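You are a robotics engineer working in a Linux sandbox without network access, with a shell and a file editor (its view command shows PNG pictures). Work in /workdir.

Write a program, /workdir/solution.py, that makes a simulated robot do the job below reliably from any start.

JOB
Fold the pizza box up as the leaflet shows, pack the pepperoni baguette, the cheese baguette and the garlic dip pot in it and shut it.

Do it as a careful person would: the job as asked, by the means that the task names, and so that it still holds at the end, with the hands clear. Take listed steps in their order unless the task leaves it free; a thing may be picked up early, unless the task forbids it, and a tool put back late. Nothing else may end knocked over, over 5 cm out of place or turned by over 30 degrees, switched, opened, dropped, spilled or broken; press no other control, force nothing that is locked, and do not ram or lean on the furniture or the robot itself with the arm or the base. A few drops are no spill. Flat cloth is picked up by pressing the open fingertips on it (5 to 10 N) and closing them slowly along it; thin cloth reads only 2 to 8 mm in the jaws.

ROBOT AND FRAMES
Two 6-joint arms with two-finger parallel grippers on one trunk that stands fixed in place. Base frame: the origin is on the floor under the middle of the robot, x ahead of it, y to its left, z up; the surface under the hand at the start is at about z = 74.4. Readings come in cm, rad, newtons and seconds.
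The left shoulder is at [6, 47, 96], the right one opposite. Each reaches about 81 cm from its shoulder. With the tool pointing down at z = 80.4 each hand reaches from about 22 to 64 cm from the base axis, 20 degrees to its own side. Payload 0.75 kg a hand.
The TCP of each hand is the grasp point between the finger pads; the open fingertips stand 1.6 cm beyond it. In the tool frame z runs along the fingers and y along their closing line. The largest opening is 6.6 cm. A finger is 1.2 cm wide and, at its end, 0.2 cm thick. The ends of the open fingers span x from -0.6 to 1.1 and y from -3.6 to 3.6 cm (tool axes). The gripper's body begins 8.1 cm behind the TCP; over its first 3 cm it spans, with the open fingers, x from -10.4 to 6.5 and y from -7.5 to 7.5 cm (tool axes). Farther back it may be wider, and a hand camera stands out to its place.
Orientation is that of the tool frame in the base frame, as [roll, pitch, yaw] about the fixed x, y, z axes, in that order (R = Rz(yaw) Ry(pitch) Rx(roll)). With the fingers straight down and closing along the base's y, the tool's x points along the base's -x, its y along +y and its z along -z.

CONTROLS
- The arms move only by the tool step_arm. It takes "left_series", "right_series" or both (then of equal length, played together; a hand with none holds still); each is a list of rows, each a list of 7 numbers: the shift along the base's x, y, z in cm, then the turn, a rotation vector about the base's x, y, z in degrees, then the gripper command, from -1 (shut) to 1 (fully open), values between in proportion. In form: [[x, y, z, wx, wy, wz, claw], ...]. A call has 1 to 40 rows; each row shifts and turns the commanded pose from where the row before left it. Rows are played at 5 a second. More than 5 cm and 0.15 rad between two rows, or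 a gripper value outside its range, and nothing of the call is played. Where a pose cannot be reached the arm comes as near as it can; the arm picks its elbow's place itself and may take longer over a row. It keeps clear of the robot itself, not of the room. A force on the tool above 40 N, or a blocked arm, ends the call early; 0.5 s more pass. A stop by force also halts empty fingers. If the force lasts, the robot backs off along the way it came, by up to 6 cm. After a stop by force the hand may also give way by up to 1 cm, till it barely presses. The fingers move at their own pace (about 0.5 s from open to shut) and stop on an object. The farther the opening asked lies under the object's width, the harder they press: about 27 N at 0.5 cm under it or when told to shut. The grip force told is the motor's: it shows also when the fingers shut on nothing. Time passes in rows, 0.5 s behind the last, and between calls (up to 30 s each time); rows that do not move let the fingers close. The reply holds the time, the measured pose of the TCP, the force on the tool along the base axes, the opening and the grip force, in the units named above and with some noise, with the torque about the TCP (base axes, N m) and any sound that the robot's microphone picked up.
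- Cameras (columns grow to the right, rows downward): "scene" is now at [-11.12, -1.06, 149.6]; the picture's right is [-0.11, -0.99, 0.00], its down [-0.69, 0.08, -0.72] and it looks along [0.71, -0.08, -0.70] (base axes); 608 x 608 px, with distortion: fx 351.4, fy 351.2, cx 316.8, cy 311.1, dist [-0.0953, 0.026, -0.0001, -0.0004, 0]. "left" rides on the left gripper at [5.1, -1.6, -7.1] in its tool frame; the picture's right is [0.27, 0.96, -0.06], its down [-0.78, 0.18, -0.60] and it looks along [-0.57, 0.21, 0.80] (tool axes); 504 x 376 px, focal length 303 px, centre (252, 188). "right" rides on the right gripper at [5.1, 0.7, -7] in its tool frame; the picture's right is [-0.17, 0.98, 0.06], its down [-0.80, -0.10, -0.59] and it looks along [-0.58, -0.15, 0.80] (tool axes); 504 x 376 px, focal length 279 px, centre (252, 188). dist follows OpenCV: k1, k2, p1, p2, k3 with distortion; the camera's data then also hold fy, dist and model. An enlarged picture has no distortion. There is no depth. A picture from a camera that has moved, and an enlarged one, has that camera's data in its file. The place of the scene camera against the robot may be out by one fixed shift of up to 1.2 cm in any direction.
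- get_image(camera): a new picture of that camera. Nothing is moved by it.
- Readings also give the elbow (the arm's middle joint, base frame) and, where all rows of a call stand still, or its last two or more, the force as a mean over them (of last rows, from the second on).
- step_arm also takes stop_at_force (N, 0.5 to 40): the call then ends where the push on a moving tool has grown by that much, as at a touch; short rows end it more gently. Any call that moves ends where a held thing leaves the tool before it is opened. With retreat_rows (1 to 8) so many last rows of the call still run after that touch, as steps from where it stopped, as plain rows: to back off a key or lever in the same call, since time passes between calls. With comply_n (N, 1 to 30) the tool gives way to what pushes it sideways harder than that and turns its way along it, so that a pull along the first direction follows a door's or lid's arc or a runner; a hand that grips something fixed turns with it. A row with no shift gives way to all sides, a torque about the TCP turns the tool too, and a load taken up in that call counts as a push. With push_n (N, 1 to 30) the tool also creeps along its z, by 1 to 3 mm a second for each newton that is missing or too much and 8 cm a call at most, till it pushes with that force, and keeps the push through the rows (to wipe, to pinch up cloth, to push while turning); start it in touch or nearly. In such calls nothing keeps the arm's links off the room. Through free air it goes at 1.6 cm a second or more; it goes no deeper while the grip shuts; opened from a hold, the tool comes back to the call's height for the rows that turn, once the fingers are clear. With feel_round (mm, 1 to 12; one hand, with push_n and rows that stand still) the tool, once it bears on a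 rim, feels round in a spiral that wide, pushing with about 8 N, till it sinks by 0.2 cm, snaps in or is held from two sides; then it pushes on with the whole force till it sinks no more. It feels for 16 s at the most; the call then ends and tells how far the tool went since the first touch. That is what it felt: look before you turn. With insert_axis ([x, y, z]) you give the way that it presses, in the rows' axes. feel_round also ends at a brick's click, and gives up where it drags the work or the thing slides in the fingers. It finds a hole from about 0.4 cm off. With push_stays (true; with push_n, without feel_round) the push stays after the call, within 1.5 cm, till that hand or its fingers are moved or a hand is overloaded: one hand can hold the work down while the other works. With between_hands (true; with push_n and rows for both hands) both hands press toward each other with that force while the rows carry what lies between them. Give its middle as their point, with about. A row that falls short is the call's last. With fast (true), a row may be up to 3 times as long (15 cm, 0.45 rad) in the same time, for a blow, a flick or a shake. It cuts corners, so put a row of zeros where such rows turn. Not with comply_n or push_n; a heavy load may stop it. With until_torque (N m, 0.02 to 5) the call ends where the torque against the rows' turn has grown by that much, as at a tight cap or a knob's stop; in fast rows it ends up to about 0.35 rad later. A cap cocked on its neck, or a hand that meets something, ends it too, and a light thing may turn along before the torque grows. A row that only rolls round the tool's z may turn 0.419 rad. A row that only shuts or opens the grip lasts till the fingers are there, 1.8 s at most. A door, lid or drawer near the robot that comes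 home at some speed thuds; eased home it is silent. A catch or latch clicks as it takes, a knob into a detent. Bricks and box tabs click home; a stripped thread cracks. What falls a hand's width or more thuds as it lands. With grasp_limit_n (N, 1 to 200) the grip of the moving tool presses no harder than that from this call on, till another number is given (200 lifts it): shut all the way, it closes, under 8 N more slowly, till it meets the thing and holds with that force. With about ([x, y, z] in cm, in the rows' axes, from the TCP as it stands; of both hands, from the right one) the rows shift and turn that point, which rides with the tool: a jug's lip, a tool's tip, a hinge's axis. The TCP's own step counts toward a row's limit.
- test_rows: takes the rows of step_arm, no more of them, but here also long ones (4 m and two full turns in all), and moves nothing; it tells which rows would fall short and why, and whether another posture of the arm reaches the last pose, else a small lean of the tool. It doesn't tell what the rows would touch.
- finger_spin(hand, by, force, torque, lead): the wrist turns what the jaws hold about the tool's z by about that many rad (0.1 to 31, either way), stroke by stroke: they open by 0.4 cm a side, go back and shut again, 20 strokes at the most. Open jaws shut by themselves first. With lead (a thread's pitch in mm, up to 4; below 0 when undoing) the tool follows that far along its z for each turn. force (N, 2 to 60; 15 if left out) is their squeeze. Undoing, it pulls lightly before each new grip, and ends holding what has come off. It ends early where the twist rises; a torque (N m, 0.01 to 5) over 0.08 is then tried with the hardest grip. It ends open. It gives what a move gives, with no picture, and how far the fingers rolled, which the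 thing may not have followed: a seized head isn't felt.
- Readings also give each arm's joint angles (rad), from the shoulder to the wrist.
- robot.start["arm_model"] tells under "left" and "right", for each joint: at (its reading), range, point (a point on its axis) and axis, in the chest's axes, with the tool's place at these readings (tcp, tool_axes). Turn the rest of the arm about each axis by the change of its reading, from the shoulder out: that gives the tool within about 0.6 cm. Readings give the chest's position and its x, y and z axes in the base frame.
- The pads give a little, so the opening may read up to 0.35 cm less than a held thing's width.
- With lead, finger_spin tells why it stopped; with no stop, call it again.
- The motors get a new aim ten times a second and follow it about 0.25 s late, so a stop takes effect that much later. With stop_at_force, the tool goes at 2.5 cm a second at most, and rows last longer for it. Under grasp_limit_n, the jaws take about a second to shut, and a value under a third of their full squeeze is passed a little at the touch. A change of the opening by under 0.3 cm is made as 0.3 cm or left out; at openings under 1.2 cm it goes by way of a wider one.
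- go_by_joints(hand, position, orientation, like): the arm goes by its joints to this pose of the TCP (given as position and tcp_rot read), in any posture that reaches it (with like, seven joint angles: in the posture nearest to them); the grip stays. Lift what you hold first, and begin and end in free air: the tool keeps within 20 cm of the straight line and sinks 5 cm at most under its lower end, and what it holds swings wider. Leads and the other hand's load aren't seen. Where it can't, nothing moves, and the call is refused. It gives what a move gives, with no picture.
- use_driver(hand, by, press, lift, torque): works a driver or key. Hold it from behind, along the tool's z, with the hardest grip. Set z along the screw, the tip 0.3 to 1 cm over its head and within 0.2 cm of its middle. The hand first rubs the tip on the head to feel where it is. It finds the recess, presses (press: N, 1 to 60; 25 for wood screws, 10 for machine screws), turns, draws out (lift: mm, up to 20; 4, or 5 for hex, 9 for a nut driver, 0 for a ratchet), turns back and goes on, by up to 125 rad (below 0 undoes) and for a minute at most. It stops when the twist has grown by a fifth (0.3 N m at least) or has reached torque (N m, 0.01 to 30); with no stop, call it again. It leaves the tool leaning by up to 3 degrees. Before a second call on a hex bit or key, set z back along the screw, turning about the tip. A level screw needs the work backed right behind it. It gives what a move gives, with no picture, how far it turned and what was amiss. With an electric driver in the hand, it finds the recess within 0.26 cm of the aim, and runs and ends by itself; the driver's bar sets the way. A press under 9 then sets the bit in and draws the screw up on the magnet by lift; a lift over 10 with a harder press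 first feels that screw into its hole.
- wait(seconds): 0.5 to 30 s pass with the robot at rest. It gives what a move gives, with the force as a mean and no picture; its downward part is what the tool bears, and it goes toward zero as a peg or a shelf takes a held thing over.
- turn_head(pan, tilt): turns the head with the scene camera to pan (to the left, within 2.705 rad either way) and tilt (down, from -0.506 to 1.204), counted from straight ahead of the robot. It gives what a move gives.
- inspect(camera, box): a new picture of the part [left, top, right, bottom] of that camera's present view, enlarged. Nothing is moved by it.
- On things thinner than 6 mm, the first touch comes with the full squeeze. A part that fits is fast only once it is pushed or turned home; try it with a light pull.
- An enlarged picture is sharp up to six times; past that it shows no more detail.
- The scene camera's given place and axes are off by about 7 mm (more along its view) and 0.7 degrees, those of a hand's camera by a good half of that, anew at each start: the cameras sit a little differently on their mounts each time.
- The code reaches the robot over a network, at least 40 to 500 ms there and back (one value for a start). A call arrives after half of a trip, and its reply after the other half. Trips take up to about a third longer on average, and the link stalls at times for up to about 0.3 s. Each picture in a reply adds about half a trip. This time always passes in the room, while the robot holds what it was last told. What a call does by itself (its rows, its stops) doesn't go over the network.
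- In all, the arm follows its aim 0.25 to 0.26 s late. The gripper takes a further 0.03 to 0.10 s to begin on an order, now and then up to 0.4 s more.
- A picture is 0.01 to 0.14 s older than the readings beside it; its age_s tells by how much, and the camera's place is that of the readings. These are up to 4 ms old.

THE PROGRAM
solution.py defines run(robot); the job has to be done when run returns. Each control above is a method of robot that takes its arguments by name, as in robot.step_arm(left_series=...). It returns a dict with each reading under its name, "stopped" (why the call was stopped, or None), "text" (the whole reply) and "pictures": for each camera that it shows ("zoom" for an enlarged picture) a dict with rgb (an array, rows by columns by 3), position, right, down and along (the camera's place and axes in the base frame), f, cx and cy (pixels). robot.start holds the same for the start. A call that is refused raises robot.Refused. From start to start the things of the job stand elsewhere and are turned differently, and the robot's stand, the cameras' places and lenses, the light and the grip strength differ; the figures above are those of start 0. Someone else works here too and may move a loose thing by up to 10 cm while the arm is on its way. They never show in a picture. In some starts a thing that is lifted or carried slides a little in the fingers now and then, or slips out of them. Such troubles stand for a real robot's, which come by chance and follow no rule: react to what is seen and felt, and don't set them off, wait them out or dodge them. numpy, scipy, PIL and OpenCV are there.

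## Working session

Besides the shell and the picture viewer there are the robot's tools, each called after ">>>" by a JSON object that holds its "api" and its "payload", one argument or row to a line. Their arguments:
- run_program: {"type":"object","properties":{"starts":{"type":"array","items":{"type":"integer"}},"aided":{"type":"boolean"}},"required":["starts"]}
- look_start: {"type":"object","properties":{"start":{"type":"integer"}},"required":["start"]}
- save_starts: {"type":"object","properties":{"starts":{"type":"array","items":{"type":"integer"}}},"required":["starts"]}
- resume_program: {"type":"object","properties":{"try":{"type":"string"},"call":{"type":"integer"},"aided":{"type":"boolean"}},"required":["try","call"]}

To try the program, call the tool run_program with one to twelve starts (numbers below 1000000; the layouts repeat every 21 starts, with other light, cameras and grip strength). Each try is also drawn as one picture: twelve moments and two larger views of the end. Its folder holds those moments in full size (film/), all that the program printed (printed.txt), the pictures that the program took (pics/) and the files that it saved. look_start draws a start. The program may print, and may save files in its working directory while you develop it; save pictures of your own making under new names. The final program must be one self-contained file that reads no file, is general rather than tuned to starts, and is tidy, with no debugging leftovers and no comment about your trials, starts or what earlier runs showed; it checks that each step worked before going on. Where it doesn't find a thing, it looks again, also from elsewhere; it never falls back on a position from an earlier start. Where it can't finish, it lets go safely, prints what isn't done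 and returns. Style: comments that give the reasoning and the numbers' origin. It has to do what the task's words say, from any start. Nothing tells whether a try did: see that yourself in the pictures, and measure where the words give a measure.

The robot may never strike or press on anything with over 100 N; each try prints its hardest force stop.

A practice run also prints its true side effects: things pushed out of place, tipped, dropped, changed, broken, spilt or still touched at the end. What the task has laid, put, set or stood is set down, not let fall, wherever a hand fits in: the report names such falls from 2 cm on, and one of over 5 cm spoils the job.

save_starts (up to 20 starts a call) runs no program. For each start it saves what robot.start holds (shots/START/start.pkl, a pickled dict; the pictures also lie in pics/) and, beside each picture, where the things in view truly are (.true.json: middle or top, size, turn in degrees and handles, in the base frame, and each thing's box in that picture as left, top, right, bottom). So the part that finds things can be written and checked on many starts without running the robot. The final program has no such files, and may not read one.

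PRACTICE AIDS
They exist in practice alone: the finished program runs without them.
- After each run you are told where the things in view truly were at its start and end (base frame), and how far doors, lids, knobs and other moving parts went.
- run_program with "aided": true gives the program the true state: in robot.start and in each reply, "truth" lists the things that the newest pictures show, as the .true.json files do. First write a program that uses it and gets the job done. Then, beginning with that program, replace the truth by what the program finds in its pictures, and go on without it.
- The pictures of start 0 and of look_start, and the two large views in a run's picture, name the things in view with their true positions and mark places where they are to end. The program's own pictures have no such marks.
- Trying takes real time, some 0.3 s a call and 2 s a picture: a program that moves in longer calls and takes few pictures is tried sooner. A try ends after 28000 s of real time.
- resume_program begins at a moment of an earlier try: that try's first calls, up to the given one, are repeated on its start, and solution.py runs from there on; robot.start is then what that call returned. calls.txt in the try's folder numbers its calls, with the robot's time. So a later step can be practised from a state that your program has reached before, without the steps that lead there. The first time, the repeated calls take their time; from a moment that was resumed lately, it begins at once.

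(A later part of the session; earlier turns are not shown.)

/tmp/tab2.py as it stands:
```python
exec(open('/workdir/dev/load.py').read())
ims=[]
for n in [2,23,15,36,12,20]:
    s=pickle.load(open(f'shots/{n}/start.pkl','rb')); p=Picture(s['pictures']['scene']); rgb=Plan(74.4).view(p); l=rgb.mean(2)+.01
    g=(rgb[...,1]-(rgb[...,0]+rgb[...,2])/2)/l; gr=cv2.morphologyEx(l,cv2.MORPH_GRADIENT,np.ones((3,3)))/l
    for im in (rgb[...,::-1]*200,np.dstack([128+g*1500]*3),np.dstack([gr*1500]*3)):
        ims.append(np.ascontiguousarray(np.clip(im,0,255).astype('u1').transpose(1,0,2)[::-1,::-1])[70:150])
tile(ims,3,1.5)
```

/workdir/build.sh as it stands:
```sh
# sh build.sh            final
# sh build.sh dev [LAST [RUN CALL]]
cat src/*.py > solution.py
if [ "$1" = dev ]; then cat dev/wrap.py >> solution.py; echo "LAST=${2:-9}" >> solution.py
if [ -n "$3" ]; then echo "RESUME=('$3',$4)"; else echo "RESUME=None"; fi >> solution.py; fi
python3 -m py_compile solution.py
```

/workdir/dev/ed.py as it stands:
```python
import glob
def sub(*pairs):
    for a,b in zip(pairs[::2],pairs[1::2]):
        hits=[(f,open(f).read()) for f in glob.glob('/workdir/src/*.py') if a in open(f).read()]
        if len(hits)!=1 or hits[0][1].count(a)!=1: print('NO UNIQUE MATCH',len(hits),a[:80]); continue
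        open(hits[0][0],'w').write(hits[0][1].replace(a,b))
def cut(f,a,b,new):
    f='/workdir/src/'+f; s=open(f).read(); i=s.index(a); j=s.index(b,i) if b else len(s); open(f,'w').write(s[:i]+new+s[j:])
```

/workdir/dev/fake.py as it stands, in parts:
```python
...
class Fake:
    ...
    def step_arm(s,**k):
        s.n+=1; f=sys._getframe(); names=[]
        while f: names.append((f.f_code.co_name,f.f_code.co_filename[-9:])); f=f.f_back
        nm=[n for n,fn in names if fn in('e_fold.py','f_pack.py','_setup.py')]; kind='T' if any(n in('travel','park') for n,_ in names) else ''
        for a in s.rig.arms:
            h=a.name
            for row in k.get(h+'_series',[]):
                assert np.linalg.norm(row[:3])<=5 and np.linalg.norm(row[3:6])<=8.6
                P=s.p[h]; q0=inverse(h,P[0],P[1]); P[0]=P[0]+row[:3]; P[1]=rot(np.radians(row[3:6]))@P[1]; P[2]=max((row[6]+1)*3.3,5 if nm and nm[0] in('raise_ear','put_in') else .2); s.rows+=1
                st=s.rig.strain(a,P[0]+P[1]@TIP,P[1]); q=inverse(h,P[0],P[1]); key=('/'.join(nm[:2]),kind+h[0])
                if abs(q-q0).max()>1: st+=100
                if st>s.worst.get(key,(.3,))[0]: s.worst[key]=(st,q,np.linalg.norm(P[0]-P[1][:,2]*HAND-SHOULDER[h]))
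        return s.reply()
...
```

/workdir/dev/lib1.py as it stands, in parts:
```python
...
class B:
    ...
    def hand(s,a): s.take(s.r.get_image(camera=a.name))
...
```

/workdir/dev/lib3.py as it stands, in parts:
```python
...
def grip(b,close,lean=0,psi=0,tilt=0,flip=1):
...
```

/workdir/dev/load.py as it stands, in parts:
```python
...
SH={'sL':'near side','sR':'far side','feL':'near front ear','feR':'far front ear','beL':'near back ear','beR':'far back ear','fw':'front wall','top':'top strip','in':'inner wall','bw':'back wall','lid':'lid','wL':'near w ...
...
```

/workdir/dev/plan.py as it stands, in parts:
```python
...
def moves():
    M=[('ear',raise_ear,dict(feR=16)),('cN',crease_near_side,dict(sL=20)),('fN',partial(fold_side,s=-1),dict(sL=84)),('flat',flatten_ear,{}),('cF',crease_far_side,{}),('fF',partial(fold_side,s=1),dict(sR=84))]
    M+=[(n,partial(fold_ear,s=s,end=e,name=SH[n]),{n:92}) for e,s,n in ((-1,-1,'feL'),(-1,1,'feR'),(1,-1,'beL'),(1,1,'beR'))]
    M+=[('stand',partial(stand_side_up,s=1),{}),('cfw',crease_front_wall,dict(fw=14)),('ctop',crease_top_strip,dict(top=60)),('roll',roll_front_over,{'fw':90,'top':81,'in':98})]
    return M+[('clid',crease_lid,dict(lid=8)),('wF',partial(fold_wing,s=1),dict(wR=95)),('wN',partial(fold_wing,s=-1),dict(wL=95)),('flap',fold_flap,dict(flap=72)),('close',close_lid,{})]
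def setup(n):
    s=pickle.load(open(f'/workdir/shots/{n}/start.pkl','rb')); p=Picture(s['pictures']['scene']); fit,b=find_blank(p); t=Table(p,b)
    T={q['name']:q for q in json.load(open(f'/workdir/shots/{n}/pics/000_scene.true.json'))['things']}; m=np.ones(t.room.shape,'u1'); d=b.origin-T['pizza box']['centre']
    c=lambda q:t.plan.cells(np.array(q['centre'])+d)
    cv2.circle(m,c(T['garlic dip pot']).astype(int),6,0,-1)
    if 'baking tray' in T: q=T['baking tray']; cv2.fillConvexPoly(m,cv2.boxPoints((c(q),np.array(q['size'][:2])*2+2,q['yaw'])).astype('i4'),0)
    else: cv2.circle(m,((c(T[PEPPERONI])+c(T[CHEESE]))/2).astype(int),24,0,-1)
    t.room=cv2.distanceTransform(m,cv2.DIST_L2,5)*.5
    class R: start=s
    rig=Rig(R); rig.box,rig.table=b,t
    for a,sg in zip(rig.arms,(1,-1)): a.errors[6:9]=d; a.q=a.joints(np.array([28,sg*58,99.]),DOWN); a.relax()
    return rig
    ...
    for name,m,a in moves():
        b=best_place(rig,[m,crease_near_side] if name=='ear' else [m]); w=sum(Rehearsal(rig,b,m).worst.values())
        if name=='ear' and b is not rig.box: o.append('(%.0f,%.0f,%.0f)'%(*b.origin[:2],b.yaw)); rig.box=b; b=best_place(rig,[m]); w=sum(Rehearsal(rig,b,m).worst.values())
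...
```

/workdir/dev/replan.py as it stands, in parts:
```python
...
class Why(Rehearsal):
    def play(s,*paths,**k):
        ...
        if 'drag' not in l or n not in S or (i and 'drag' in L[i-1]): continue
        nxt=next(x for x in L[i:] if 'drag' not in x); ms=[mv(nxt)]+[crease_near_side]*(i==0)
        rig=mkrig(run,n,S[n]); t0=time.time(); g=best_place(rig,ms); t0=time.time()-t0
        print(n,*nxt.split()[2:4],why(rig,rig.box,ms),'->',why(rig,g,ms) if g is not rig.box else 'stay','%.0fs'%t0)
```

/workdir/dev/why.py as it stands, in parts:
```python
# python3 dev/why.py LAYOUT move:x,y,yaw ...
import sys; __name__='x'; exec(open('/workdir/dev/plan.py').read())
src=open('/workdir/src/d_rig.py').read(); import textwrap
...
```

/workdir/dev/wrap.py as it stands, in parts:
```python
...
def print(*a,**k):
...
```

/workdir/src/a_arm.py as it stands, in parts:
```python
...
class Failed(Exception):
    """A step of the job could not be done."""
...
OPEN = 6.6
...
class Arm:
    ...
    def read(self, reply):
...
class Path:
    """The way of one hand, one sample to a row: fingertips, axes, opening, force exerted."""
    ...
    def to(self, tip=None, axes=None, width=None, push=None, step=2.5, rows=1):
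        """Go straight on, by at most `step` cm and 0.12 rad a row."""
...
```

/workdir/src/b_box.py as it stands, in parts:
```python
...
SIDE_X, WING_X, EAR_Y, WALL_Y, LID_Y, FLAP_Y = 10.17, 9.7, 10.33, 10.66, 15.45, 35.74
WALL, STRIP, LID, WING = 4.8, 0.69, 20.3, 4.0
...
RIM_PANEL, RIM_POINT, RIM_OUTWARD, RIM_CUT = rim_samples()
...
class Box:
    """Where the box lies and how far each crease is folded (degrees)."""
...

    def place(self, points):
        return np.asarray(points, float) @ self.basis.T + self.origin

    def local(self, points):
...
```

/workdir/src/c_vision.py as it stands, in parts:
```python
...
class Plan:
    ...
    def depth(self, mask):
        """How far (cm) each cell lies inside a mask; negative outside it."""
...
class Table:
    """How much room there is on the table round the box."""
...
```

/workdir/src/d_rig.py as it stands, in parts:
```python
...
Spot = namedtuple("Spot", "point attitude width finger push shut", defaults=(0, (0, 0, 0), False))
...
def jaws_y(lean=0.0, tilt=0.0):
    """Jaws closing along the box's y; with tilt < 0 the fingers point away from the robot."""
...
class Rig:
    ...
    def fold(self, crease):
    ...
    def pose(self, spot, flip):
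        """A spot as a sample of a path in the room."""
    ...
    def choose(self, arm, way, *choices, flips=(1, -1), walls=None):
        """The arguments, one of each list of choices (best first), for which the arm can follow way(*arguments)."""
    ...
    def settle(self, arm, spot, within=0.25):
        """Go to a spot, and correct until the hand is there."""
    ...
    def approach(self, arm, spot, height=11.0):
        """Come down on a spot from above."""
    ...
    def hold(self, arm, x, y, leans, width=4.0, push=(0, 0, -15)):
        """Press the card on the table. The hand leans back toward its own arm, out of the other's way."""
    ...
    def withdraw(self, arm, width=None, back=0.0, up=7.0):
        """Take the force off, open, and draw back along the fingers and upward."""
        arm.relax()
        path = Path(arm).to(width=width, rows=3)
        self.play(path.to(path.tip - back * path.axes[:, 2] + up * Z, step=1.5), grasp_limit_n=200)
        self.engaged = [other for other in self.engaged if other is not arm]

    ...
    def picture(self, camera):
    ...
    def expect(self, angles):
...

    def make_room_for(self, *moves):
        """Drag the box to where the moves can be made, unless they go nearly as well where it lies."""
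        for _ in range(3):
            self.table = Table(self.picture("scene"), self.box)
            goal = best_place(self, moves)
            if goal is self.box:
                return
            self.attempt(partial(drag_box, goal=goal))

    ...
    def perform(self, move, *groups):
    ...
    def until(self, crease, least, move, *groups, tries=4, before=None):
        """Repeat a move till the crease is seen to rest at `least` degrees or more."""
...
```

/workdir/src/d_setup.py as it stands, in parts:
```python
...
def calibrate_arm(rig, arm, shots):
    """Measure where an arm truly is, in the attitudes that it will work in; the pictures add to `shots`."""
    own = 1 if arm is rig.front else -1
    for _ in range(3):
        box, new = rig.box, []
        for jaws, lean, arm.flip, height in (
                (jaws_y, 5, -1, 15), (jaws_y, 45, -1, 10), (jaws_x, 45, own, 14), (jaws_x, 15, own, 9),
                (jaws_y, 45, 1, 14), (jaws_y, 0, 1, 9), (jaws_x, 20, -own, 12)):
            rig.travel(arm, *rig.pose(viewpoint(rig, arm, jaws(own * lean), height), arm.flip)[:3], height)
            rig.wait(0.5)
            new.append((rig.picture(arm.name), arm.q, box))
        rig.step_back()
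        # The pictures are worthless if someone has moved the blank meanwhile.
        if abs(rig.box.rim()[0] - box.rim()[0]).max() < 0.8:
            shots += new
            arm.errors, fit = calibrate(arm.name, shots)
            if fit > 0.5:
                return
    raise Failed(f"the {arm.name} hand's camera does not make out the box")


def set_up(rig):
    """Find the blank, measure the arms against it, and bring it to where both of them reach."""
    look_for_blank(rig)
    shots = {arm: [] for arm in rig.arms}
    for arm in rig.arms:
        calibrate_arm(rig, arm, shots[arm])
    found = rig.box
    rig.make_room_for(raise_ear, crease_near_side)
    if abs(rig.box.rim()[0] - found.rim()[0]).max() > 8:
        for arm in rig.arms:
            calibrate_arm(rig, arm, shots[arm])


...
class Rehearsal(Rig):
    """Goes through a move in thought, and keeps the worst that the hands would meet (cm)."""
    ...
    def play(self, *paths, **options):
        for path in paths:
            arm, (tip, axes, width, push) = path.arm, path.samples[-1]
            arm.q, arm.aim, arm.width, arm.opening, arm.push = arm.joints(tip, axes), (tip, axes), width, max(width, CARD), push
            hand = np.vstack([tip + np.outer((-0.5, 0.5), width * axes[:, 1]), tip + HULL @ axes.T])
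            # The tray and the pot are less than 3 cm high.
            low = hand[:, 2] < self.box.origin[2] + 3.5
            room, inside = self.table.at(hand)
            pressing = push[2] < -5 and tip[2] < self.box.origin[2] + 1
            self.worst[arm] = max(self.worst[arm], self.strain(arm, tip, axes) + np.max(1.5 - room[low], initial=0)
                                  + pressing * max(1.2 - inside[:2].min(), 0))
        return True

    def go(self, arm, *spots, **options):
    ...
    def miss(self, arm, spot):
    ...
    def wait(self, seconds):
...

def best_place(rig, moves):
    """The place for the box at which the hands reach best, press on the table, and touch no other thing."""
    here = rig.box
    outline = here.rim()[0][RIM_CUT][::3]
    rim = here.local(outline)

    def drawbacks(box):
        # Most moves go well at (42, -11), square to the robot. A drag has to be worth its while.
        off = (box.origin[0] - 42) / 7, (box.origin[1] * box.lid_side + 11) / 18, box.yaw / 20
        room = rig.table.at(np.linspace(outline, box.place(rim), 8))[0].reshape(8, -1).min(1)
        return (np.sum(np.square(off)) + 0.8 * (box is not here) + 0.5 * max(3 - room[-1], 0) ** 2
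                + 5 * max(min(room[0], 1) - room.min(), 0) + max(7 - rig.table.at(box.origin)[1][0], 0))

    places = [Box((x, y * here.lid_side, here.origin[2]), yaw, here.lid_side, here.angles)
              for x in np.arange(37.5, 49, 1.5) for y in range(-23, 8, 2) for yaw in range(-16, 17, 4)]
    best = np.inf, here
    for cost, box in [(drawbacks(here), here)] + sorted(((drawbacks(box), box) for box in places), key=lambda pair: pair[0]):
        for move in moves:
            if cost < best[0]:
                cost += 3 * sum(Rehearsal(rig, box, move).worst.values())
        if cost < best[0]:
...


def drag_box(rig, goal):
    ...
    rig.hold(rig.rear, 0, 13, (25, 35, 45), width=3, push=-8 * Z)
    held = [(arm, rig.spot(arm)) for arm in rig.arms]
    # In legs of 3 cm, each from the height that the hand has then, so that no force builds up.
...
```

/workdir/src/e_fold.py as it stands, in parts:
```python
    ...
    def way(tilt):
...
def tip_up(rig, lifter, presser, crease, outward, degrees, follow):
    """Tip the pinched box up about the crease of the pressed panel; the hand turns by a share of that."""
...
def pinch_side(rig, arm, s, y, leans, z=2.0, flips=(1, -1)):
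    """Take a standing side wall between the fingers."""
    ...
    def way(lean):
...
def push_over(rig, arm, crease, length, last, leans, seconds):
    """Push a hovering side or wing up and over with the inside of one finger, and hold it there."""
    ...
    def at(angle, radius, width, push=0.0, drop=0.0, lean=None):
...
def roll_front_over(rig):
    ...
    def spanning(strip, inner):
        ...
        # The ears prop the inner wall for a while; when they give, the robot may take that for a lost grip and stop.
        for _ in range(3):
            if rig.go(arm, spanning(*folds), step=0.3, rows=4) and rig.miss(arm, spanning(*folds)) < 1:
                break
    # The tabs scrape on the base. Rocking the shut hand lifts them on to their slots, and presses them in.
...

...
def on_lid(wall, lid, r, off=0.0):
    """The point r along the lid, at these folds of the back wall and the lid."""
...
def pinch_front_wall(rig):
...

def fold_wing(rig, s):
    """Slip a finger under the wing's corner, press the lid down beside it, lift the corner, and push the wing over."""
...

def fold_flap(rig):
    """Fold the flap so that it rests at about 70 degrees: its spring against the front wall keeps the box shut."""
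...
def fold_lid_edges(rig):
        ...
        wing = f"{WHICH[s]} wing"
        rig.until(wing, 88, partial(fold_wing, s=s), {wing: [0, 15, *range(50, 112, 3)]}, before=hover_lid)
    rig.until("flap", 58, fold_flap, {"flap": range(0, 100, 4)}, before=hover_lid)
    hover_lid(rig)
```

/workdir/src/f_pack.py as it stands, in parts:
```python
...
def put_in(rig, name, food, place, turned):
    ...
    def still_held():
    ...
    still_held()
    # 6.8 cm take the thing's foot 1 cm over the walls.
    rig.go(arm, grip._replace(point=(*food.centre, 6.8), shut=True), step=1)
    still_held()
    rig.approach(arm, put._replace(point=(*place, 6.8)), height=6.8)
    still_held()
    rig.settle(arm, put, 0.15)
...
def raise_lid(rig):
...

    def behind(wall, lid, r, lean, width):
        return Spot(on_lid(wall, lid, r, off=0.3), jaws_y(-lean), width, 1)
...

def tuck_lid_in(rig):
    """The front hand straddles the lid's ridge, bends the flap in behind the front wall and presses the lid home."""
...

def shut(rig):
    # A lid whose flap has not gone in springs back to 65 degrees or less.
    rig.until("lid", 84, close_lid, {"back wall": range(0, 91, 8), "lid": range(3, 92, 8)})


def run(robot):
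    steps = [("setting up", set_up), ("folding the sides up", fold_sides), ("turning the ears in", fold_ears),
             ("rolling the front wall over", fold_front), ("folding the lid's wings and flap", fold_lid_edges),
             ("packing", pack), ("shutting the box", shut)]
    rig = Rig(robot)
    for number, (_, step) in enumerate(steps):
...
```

```bash
cd /workdir && python3 - <<'E'
exec(open('dev/ed.py').read())
cut('d_setup.py','def best_place(','    held = [(arm, rig.spot(arm))','''def best_place(rig, move):
    """Where to drag the box next, so that the hands reach well, press on the table, and touch no other thing."""
    here = rig.box
    rim = here.local(here.rim()[0][RIM_CUT][::3])

    def room(first, last):
        """The box's least distance from another thing on a straight way."""
        return rig.table.at(np.linspace(first.place(rim), last.place(rim), 1 if first is last else 10))[0].min()

    def drawbacks(box):
        # Most moves go best at (42, -11), square to the robot. A drag has to be worth its while.
        off = (box.origin[0] - 42) / 8, (box.origin[1] * box.lid_side + 11) / 20, box.yaw / 24
        return ((0.8 + np.sum(np.square(off))) * (box is not here) + 0.5 * max(3 - room(box, box), 0) ** 2
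                + max(7 - rig.table.at(box.origin)[1][0], 0))

    places = [Box((x, y * here.lid_side, here.origin[2]), yaw, here.lid_side, here.angles)
              for x in np.arange(37.5, 52, 1.5) for y in range(-23, 8, 2) for yaw in range(-16, 17, 4)]
    enough = min(room(here, here) - 0.5, 1)
    open_ways = sorted((box for box in places if room(here, box) >= enough), key=here.apart)
    best = np.inf, here
    for box in [here] + sorted(places, key=drawbacks):
        cost = drawbacks(box)
        if cost >= best[0]:
            break
        cost += 3 * sum(Rehearsal(rig, box, move).worst.values())
        if cost < best[0]:
            # Where something lies in the straight way, go round it by another place.
            stops = [box] if box is here or box in open_ways else (stop for stop in open_ways if room(stop, box) >= enough + 0.3)
            best = next(((cost, stop) for stop in stops), best)
    return best[1]


def drag_box(rig, goal):
    """Take the box along under the fingertips, which grip the card better than the table does.

    To turn it they have to be far apart, but they must not flatten a panel that hovers.
    """
    start = rig.box
    if rig.fold("front wall") > 80:
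        pinch_front_wall(rig)
    else:
        rig.hold(rig.front, 0, -13 if rig.fold("front wall") < 5 else -7, (15, 22, 30), width=3, push=-9 * Z)
    rig.hold(rig.rear, 0, 24 if rig.fold("lid") < 2.5 else 13, (20, 30, 10, 40), width=3, push=-9 * Z)
''')
sub('''    def place(self, points):
''','''    def apart(self, other):
        """How far the card has to go, at most, to lie where another box lies."""
        ends = [(0, -21, 0), (0, 40, 0)]
        return np.linalg.norm(self.place(ends) - other.place(ends), axis=1).max()

    def place(self, points):
''',
'if abs(rig.box.rim()[0] - box.rim()[0]).max() < 0.8:','if rig.box.apart(box) < 0.8:',
'''    rig.make_room_for(raise_ear, crease_near_side)
    if abs(rig.box.rim()[0] - found.rim()[0]).max() > 8:''','''    rig.make_room_for(raise_ear)
    if rig.box.apart(found) > 9:''',
'''    def make_room_for(self, *moves):
        """Drag the box to where the moves can be made, unless they go nearly as well where it lies."""
        for _ in range(3):
            self.table = Table(self.picture("scene"), self.box)
            goal = best_place(self, moves)''','''    def make_room_for(self, move):
        """Drag the box to where a move can be made, unless it goes nearly as well where the box lies."""
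        for _ in range(4):
            self.table = Table(self.picture("scene"), self.box)
            goal = best_place(self, move)''',
'+ pressing * max(1.2 - inside[:2].min(), 0))','+ 3 * pressing * max(1.3 - inside[:2].min(), 0))',
'''        path = Path(arm).to(width=width, rows=3)
        self.play(path.to(path.tip - back''','''        path = Path(arm).to(rows=2).to(width=width, rows=3)
        self.play(path.to(path.tip - back''',
'''        for _ in range(3):
            if rig.go(arm, spanning(*folds), step=0.3, rows=4) and rig.miss(arm, spanning(*folds)) < 1:
                break''','''        spot = spanning(*folds)
        for _ in range(3):
            beyond = folds[1] > 20 and arm.pose()[0][2] < rig.pose(spot, arm.flip)[0][2]
            if beyond or rig.go(arm, spot, step=0.3, rows=4) and rig.miss(arm, spot) < 1:
                break''',
'''    # 6.8 cm take the thing's foot 1 cm over the walls.
    rig.go(arm, grip._replace(point=(*food.centre, 6.8), shut=True), step=1)
    still_held()
    rig.approach(arm, put._replace(point=(*place, 6.8)), height=6.8)
''','''    # The thing's foot passes 1 cm over the walls, and over the lid's edges if it comes from that end.
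    level = rig.box.local(walls)[rig.box.local(walls)[:, 1] < max(food.centre[1], 0) + 15, 2].max() + height + 1.1
    rig.go(arm, grip._replace(point=(*food.centre, level), shut=True), step=1)
    still_held()
    rig.approach(arm, put._replace(point=(*place, level)), height=level)
''')
cut('e_fold.py','def fold_wing(','def fold_flap(','''def crease_wing(rig, s):
    rig.hold(rig.rear, s * (WING_X + 2.2), 27, (20, 28, 36, 10), width=0)
    pinch_side(rig, rig.front, -s, -2, (30, 37, 44), z=3)
    tip_up(rig, rig.front, rig.rear, (s * SIDE_X, 0), s * X, 52, follow=0.6)


def fold_wing(rig, s):
    """This leaves the wing leaning in by a few degrees, so that it finds its way inside the side wall."""
    rig.hold(rig.front, 0, 24, (45,), width=3, push=-17 * Z)
    push_over(rig, rig.rear, (s * WING_X, 30), WING, 155, (36, 30), seconds=5)


''')
sub('''        rig.until(wing, 88, partial(fold_wing, s=s), {wing: [0, 15, *range(50, 112, 3)]}, before=hover_lid)
    rig.until("flap", 58, fold_flap, {"flap": range(0, 100, 4)}, before=hover_lid)''','''        rig.until(wing, 12, partial(crease_wing, s=s), {wing: range(0, 36, 2)})
        rig.until(wing, 88, partial(fold_wing, s=s), {wing: range(44, 112, 3)})
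    rig.until("flap", 58, fold_flap, {"flap": range(0, 84, 4)}, before=hover_lid)''')
cut('f_pack.py','    def behind(wall, lid, r, lean, width):','def tuck_lid_in','''    def behind(wall, lid, r, lean, width=0.0, x=0.0, push=0.0):
        return Spot(on_lid(wall, lid, r, off=0.3) + x * X, jaws_y(-lean), width, 1, -push * Y)

    # Pushed at its end, the lid would fold at the weaker of its two creases, and its wings might come down on
    # the ears. So the fingers slide in and stand the back wall up first, near the holding hand.
    swing = [behind(*row) for row in (
        (10, 13, 18.8, 55, OPEN), (20, 25, 18.3, 55, OPEN), (30, 30, 17.5, 70, 3), (42, 25, 11, 78, 0, -2),
        (60, 20, 6, 68, 0, -4)) if row[0] + row[1] > wall + lid]
    swing += [behind(80, 15, 2, 58, 0, -6, 2), behind(90, 0, -0.7, 55, 0, -6, 5)]
    over = [behind(90, 15, 4, 60, 0, -6, 2), behind(90, 25, 9, 68, 0, -3), behind(90, 30, 13, 72), behind(90, 40, 13, 65)]
    last = behind(90, 65, 12, 50)
    if wall + lid < 20:
        first, under = (Spot((0, y, z), jaws_y(-50), OPEN, 1) for y, z in ((40, 1.5), (34.5, 0.65)))
    else:
        under = behind(wall, lid, 16, np.interp(wall + lid, (45, 105, 155), (55, 85, 50)), OPEN * (wall + lid < 60))
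        first = under._replace(point=on_lid(wall, lid, LID + 3, off=3))
    rig.choose(arm, lambda: [first, under, *swing, *over, last])
    rig.approach(arm, first, height=max(first.point[2] + 3, 11))
    rig.settle(arm, under)
    rig.expect({"back wall": 55, "lid": 25})
    for spot in swing:
        rig.go(arm, spot, step=1.5, rows=3)
    rig.wait(25)
    for spot in over:
        rig.go(arm, spot, step=1.5)
    # Once the creases have eased, the packed box is heavy enough to stay without the holding hand.
    rig.wait(10)
    rig.withdraw(rig.front, width=2.5, back=12, up=0)
    rig.go(arm, last, step=0.5)


''')
cut('f_pack.py','def shut(rig):','def run(robot):','''def shut(rig):
    for _ in range(3):
        rig.perform(close_lid, {"back wall": range(0, 91, 8), "lid": range(3, 92, 8)})
        # A lid whose flap has not gone in springs open by 25 degrees or more.
        if rig.fold("back wall") + rig.fold("lid") > 172:
            return
    raise Failed("the lid does not stay shut")


''')
E
sed -i 's/ms=\[mv(nxt)\]+\[crease_near_side\]\*(i==0)/ms=[mv(nxt)]/; s/best_place(rig,ms)/best_place(rig,ms[0])/' dev/replan.py
python3 - <<'E'
s=open('/workdir/dev/plan.py').read()
s=s.replace("""return M+[('clid',crease_lid,dict(lid=8)),('wF',partial(fold_wing,s=1),dict(wR=95)),('wN',partial(fold_wing,s=-1),dict(wL=95)),""","""return M+[('cwF',partial(crease_wing,s=1),dict(wR=18)),('wF',partial(fold_wing,s=1),dict(wR=95)),('cwN',partial(crease_wing,s=-1),dict(wL=18)),('wN',partial(fold_wing,s=-1),dict(wL=95)),('clid',crease_lid,dict(lid=8)),""")
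s=s.replace("t.room=cv2.distanceTransform(m,cv2.DIST_L2,5)*.5","t.room=t.plan.depth(m)")
i=s.index("        b=best_place(rig,[m,crease")
s=s[:i]+'''        w=''
        for _ in range(4):
            b=best_place(rig,m)
            if b is rig.box: break
            rig.box=b; w+='(%.0f,%.0f,%.0f)'%(*b.origin[:2],b.yaw)
        st=sum(Rehearsal(rig,b,m).worst.values())
        if w or st>.6: o.append(name+w+('!%.1f'%st)*bool(st>.6))
        rig.expect({SH[k]:v for k,v in a.items()})
    print(n,'%.0fs'%(time.time()-t0),*o,flush=True)
'''
open('/workdir/dev/plan.py','w').write(s)
E
(python3 dev/plan.py 0 1 2 3 4 5 6 7 8 9 10 > /tmp/a.txt &  python3 dev/plan.py 11 12 13 14 15 16 17 18 19 20 > /tmp/b.txt; wait); cat /tmp/a.txt /tmp/b.txt
```

```text
0 6s (41,-10,-7) cN(42,-11,0) cfw(40,-7,-4) wF(40,-13,4) cwN(42,-15,4)
1 6s (37,-12,25) cN(42,-9,0) cfw(42,-3,-4) wF(42,-13,0) cwN(44,-15,4) close(42,-7,4)
2 40s (41,-14,3) cN(44,-15,0) cF(40,-13,8) cfw(39,-5,16)!0.7 ctop(40,-13,8) wF(42,-19,0) cwN(45,-15,0) clid(40,-17,4) close(40,-11,8)
3 25s (33,-20,4) ear(40,-15,0) cF(40,-13,4) cfw(44,-15,4)(45,-3,-16) cwF(42,-15,-4) cwN(42,-15,4) wN(42,-17,4) flap(40,-15,0)
4 6s (39,-1,10) ear(39,-9,4) cN(42,-7,0) wF(42,-15,4)
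5 6s (41,-12,-11) cN(42,-11,0) cfw(42,-5,0) wF(40,-13,0) cwN(44,-17,4) close(42,-9,0)
6 8s (49,-13,4) ear(42,-11,0) cN(45,-11,-4) cF(39,-7,0) wF(42,-15,4) cwN(45,-17,0) close(42,-9,4)
7 5s (44,-5,34) ear(39,-7,0) cN(42,-5,4) wF(42,-13,0) cwN(44,-15,4) close(42,-9,0)
8 6s (47,-7,5) ear(40,-9,0) cN(42,-7,4) cwN(44,-13,4) clid(40,-19,0) close(42,-9,0)
9 7s (44,-4,1) ear(42,-11,0) cN(44,-9,0) wF(40,-13,4) cwN(42,-5,-8) wN(42,-17,0)
10 7s (46,-5,18) ear(40,-9,0) cN(42,-9,0) wF(42,-13,4) cwN(45,-17,4) close(42,-9,0)
11 7s (36,-10,-14) ear(42,-9,-12) cN(46,-9,-4) cF(45,1,-4) ctop(44,-9,-8) wF(45,-19,4) close(42,-9,-4)
12 8s (48,-3,19) ear(42,-13,0) cN(46,-9,-4) cF(42,-7,0) cwN(42,-3,-4) wN(42,-13,-4)
13 7s (43,-10,29) ear(39,-7,16) cN(42,-9,0) ctop(42,-9,-4) wF(40,-13,0) cwN(44,-19,4) close(42,-9,0)
14 5s (36,8,17) cN(42,7,0) wF(40,13,-4) cwN(44,15,-4) close(42,9,0)
15 11s (49,-0,13) ear(39,-3,-8) cN(45,-1,4) fF(42,-1,-4) wF(40,-11,4) cwN(44,-5,-12) wN(40,-11,0)
16 5s (46,-11,2) ear(42,-11,-4) cF(39,-7,0) cwN(44,-15,4) close(42,-9,0)
17 6s (37,-6,32) cN(42,-11,0) cfw(40,-5,0) wF(42,-13,4) cwN(44,-17,4) close(42,-9,4)
18 14s (38,-13,-6) ear(40,-13,8) cN(44,-13,16) cfw(42,-3,16) cwF(42,-17,4) cwN(44,-19,4) close(40,-11,4)
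19 7s (45,2,3) ear(40,-11,0) fN(42,-9,0) wF(42,-15,4) cwN(44,-15,4) clid(40,-19,4) close(42,-9,0)Traceback (most recent call last):
  File "/workdir/dev/plan.py", line 22, in <module>
    rig=setup(n); o=['(%.0f,%.0f,%.0f)'%(*rig.box.origin[:2],rig.box.yaw)]; t0=time.time()
  File "/workdir/dev/plan.py", line 12, in setup
    cv2.circle(m,c(T['garlic dip pot']).astype(int),6,0,-1)
                   ~^^^^^^^^^^^^^^^^^^
KeyError: 'garlic dip pot'
```

```bash
cd /workdir; sh build.sh dev
```

```text
(no output)
```

>>> {"api": "run_program", "payload": {
  "starts": [2,12,15,3],
  "aided": true
}}

```text
start 2: the program ran to its end; ended at 1206 s after 463 calls; force stops 4, the hardest at 48 N; side effects: none; picture: runs/058_start2/film.png
truly, at the start (base frame, cm): pizza box middle [42.3, -15.3, 74.6], turned 3.0 degrees; pepperoni baguette middle [29.9, -47.8, 75.7], turned 60.0 degrees; pizza box inside top [42.3, -15.2, 74.8], turned 3.0 degrees; cheese baguette middle [33.3, -55.1, 75.7], turned 27.0 degrees; garlic dip pot middle [49.1, 30.0, 75.7], turned 46.0 degrees; baking tray middle [31.5, -50.9, 74.9], turned -135.0 degrees; pizza box inner wall middle [43.2, -33.8, 74.6], turned to 0.0 degrees (shut 90.0, open 0.0); pizza box wall top middle [43.1, -31.1, 74.6], turned to -0.0 degrees (shut 90.0, open 0.0); pizza box left front ear middle [30.4, -29.2, 74.6], turned to -0.0 degrees (shut 90.0, open 0.0); pizza box left back ear middle [29.1, -3.0, 74.6], turned to 0.0 degrees (shut 90.0, open 0.0); pizza box front wall middle [42.9, -28.4, 74.6], turned to -0.0 degrees (shut 90.0, open 0.0); pizza box left lid wing middle [29.4, 10.0, 74.6], turned to 0.0 degrees (shut 90.0, open 0.0); pizza box back wall middle [41.6, -2.3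, 74.6], turned to -0.0 degrees (shut 90.0, open 0.0); pizza box left side middle [29.7, -16.0, 74.6], turned to 0.0 degrees (shut 90.0, open 0.0); pizza box lid middle [41.0, 10.2, 74.6], turned to -0.0 degrees (shut 90.0, open 0.0); pizza box right front ear middle [55.5, -27.9, 74.6], turned to -0.0 degrees (shut 90.0, open 0.0)
truly, at the end (base frame, cm): pizza box middle [40.9, -8.9, 74.7], turned 13.0 degrees; pepperoni baguette middle [29.9, -47.8, 75.7], turned 60.0 degrees; pizza box inside top [40.8, -8.8, 74.8], turned 13.0 degrees; cheese baguette middle [33.3, -55.1, 75.7], turned 27.0 degrees; garlic dip pot middle [49.1, 30.0, 75.7], turned 46.0 degrees; baking tray middle [31.5, -50.9, 74.9], turned -135.0 degrees; pizza box lid flap middle [32.5, 27.8, 75.7], turned to 0.1 degrees (shut 90.0, open 0.0); pizza box left front ear middle [36.2, -20.6, 77.0], turned to 89.6 degrees (shut 90.0, open 0.0)
truly, parts that move: pizza box inner wall turns from 90 (shut) to 0 (open) degrees: 0 at the start, 0 to 109.5 on the way, 97.7 at the end; pizza box wall top turns from 90 (shut) to 0 (open) degrees: -0 at the start, -0 to 104.5 on the way, 81.3 at the end; pizza box left front ear turns from 90 (shut) to 0 (open) degrees: -0 at the start, -0.2 to 172 on the way, 89.6 at the end; pizza box left back ear turns from 90 (shut) to 0 (open) degrees: 0 at the start, 0 to 172 on the way, 93.6 at the end; pizza box front wall turns from 90 (shut) to 0 (open) degrees: -0 at the start, -1 to 91.7 on the way, 89.5 at the end; pizza box left lid wing turns from 90 (shut) to 0 (open) degrees: 0 at the start, -0.3 to 2.4 on the way, -0.3 at the end; pizza box back wall turns from 90 (shut) to 0 (open) degrees: -0 at the start, -3.3 to 14.3 on the way, 6.7 at the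 end; pizza box left side turns from 90 (shut) to 0 (open) degrees: 0 at the start, 0 to 133.6 on the way, 91.2 at the end

start 12: the program ran to its end; ended at 2280 s after 936 calls; force stops 18, the hardest at 57 N; side effects: none; picture: runs/058_start12/film.png
truly, at the start (base frame, cm): pizza box middle [47.2, -3.8, 74.8], turned 19.0 degrees; pepperoni baguette middle [67.8, -46.6, 75.9], turned -21.0 degrees; pizza box inside top [47.1, -3.7, 74.9], turned 19.0 degrees; cheese baguette middle [71.6, -35.5, 75.9], turned 156.0 degrees; garlic dip pot middle [38.3, 47.2, 75.9], turned -109.0 degrees; pizza box left back ear middle [31.0, 4.3, 74.8], turned to 0.0 degrees (shut 90.0, open 0.0); pizza box left lid wing middle [27.7, 16.8, 74.8], turned to 0.0 degrees (shut 90.0, open 0.0); pizza box back wall middle [42.9, 8.5, 74.8], turned to -0.0 degrees (shut 90.0, open 0.0); pizza box lid middle [38.7, 20.3, 74.8], turned to 0.0 degrees (shut 90.0, open 0.0); pizza box left side middle [35.3, -8.0, 74.8], turned to 0.0 degrees (shut 90.0, open 0.0); pizza box lid flap middle [34.7, 31.8, 74.8], turned to 0.0 degrees (shut 90.0, open 0.0); pizza box right lid wing middle [49.5, 24.5, 74.8], turned to 0.0 degrees (shut 90.0, open 0.0); pizza box right back ear middle [54.7, 12.6, 74.8], turned to 0.0 degrees (shut 90.0, open 0.0); pizza box left front ear middle [39.7, -20.5, 74.8], turned to -0.0 degrees (shut 90.0, open 0.0)
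truly, at the end (base frame, cm): pizza box middle [51.9, -1.8, 74.8], turned 38.0 degrees; pepperoni baguette middle [56.8, -1.0, 75.8], turned 120.0 degrees; pizza box inside top [51.8, -1.7, 74.9], turned 38.0 degrees; cheese baguette middle [49.7, -5.9, 75.8], turned -49.0 degrees; garlic dip pot middle [47.9, 3.2, 76.2], turned -73.0 degrees
truly, parts that move: pizza box left back ear turns from 90 (shut) to 0 (open) degrees: 0 at the start, -5.8 to 172 on the way, 151 at the end; pizza box left lid wing turns from 90 (shut) to 0 (open) degrees: 0 at the start, -0.1 to 161.9 on the way, 100 at the end; pizza box back wall turns from 90 (shut) to 0 (open) degrees: -0 at the start, -5.4 to 20.6 on the way, 19.4 at the end; pizza box lid turns from 90 (shut) to 0 (open) degrees: 0 at the start, -1.5 to 127.6 on the way, 102.3 at the end; pizza box left side turns from 90 (shut) to 0 (open) degrees: 0 at the start, 0 to 137.2 on the way, 88.9 at the end; pizza box lid flap turns from 90 (shut) to 0 (open) degrees: 0 at the start, -140 to 117.5 on the way, -60.2 at the end; pizza box right lid wing turns from 90 (shut) to 0 (open) degrees: 0 at the start, 0 to 164.2 on the way, 100 at the end; pizza box right back ear turns from 90 (shut) to 0 (open) degrees: 0 at the start, -14.6 to 172 on the way, 151 at the end

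start 15: the program ran to its end; ended at 2424 s after 999 calls; force stops 12, the hardest at 42 N; side effects: pizza pan was pushed out of place; picture: runs/058_start15/film.png
truly, at the start (base frame, cm): pizza box middle [48.6, -1.0, 73.4], turned 13.0 degrees; pepperoni baguette middle [50.9, -32.6, 74.6], turned 112.0 degrees; pizza box inside top [48.5, -0.8, 73.5], turned 13.0 degrees; cheese baguette middle [58.5, -40.2, 74.6], turned -139.0 degrees; garlic dip pot middle [64.2, 43.2, 74.4], turned -44.0 degrees; pizza box left back ear middle [33.4, 8.8, 73.4], turned to 0.0 degrees (shut 90.0, open 0.0); pizza box back wall middle [45.5, 11.7, 73.4], turned to -0.0 degrees (shut 90.0, open 0.0); pizza box left lid wing middle [31.3, 21.6, 73.4], turned to 0.0 degrees (shut 90.0, open 0.0); pizza box left side middle [36.4, -3.9, 73.4], turned to 0.0 degrees (shut 90.0, open 0.0); pizza box lid middle [42.6, 23.9, 73.4], turned to 0.0 degrees (shut 90.0, open 0.0); pizza box left front ear middle [39.5, -16.8, 73.4], turned to -0.0 degrees (shut 90.0, open 0.0); pizza box inner wall middle [52.9, -19.0, 73.4], turned to 0.0 degrees (shut 90.0, open 0.0); pizza box wall top middle [52.3, -16.4, 73.4], turned to 0.0 degrees (shut 90.0, open 0.0); pizza box right back ear middle [57.8, 14.6, 73.4], turned to 0.0 degrees (shut 90.0, open 0.0); pizza box front wall middle [51.6, -13.7, 73.4], turned to -0.0 degrees (shut 90.0, open 0.0); pizza box right lid wing middle [53.8, 27.0, 73.4], turned to 0.0 degrees (shut 90.0, open 0.0)
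truly, at the end (base frame, cm): pizza box middle [46.6, -19.6, 73.4], turned 17.0 degrees; pepperoni baguette middle [51.6, -19.7, 74.4], turned 98.0 degrees; pizza box inside top [46.5, -19.5, 73.5], turned 17.0 degrees; cheese baguette middle [42.7, -21.6, 74.4], turned -66.0 degrees; garlic dip pot middle [45.9, -14.7, 74.7], turned -66.0 degrees; baking tray middle [55.9, -42.5, 73.7], turned 54.0 degrees; pizza box wall top middle [49.7, -29.5, 78.2], turned to 83.3 degrees (shut 90.0, open 0.0); pizza box front wall middle [49.8, -29.8, 75.8], turned to 89.4 degrees (shut 90.0, open 0.0); pizza box inner wall middle [49.6, -29.1, 75.9], turned to 95.8 degrees (shut 90.0, open 0.0)
truly, parts that move: pizza box left back ear turns from 90 (shut) to 0 (open) degrees: 0 at the start, -2.1 to 172 on the way, 103.5 at the end; pizza box back wall turns from 90 (shut) to 0 (open) degrees: -0 at the start, -4.5 to 27.7 on the way, 9 at the end; pizza box left lid wing turns from 90 (shut) to 0 (open) degrees: 0 at the start, -0.1 to 156 on the way, 90.9 at the end; pizza box left side turns from 90 (shut) to 0 (open) degrees: 0 at the start, 0 to 135.4 on the way, 88.9 at the end; pizza box lid turns from 90 (shut) to 0 (open) degrees: 0 at the start, -1.5 to 127.5 on the way, 73.3 at the end; pizza box left front ear turns from 90 (shut) to 0 (open) degrees: -0 at the start, -2.1 to 172 on the way, 89.6 at the end; pizza box inner wall turns from 90 (shut) to 0 (open) degrees: 0 at the start, 0 to 109.3 on the way, 95.8 at the end; pizza box wall top turns from 90 (shut) to 0 (open) degrees: 0 at the start, 0 to 102.2 on the way, 83.3 at the end

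start 3: the program ran to its end; ended at 2033 s after 849 calls; force stops 8, the hardest at 51 N; side effects: none; picture: runs/058_start3/film.png
truly, at the start (base frame, cm): pizza box middle [35.0, -20.2, 74.5], turned 5.0 degrees; pepperoni baguette middle [37.1, -57.1, 75.7], turned -161.0 degrees; pizza box inside top [35.0, -20.1, 74.7], turned 5.0 degrees; cheese baguette middle [36.1, -48.7, 75.7], turned 3.0 degrees; garlic dip pot middle [36.5, 31.4, 75.7], turned -71.0 degrees; pizza box back wall middle [33.9, -7.2, 74.5], turned to -0.0 degrees (shut 90.0, open 0.0); pizza box lid middle [32.9, 5.3, 74.5], turned to 0.0 degrees (shut 90.0, open 0.0); pizza box left back ear middle [21.4, -8.3, 74.5], turned to 0.0 degrees (shut 90.0, open 0.0); pizza box left lid wing middle [21.3, 4.7, 74.5], turned to 0.0 degrees (shut 90.0, open 0.0); pizza box inner wall middle [36.5, -38.7, 74.5], turned to 0.0 degrees (shut 90.0, open 0.0); pizza box wall top middle [36.3, -36.0, 74.5], turned to 0.0 degrees (shut 90.0, open 0.0); pizza box front wall middle [36.1, -33.3, 74.5], turned to -0.0 degrees (shut 90.0, open 0.0); baking tray middle [39.0, -53.1, 74.9], turned 3.0 degrees; pizza box right lid wing middle [44.4, 6.6, 74.5], turned to 0.0 degrees (shut 90.0, open 0.0); pizza box left front ear middle [23.6, -34.5, 74.5], turned to -0.0 degrees (shut 90.0, open 0.0); pizza box right back ear middle [46.4, -6.2, 74.5], turned to 0.0 degrees (shut 90.0, open 0.0)
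truly, at the end (base frame, cm): pizza box middle [43.8, -17.6, 74.5], turned -3.0 degrees; pepperoni baguette middle [47.9, -19.8, 75.6], turned -102.0 degrees; pizza box inside top [43.8, -17.4, 74.7], turned -3.0 degrees; cheese baguette middle [39.3, -19.2, 75.6], turned 93.0 degrees; garlic dip pot middle [44.3, -12.1, 76.0], turned -77.0 degrees; baking tray middle [39.0, -53.1, 74.9], turned 3.0 degrees; pizza box wall top middle [43.3, -27.9, 79.4], turned to 83.0 degrees (shut 90.0, open 0.0); pizza box front wall middle [43.2, -28.2, 77.0], turned to 89.4 degrees (shut 90.0, open 0.0); pizza box inner wall middle [43.3, -27.5, 77.1], turned to 96.1 degrees (shut 90.0, open 0.0)
truly, parts that move: pizza box back wall turns from 90 (shut) to 0 (open) degrees: -0 at the start, -0.1 to 27 on the way, 9.2 at the end; pizza box lid turns from 90 (shut) to 0 (open) degrees: 0 at the start, -2.4 to 127.6 on the way, 73.6 at the end; pizza box left back ear turns from 90 (shut) to 0 (open) degrees: 0 at the start, -9.8 to 172 on the way, 103.4 at the end; pizza box left lid wing turns from 90 (shut) to 0 (open) degrees: 0 at the start, 0 to 158.8 on the way, 92.8 at the end; pizza box inner wall turns from 90 (shut) to 0 (open) degrees: 0 at the start, 0 to 108.5 on the way, 96.1 at the end; pizza box wall top turns from 90 (shut) to 0 (open) degrees: 0 at the start, 0 to 104.4 on the way, 83 at the end; pizza box front wall turns from 90 (shut) to 0 (open) degrees: -0 at the start, -1.3 to 90.8 on the way, 89.4 at the end; pizza box right lid wing turns from 90 (shut) to 0 (open) degrees: 0 at the start, 0 to 158.7 on the way, 92.3 at the end
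```

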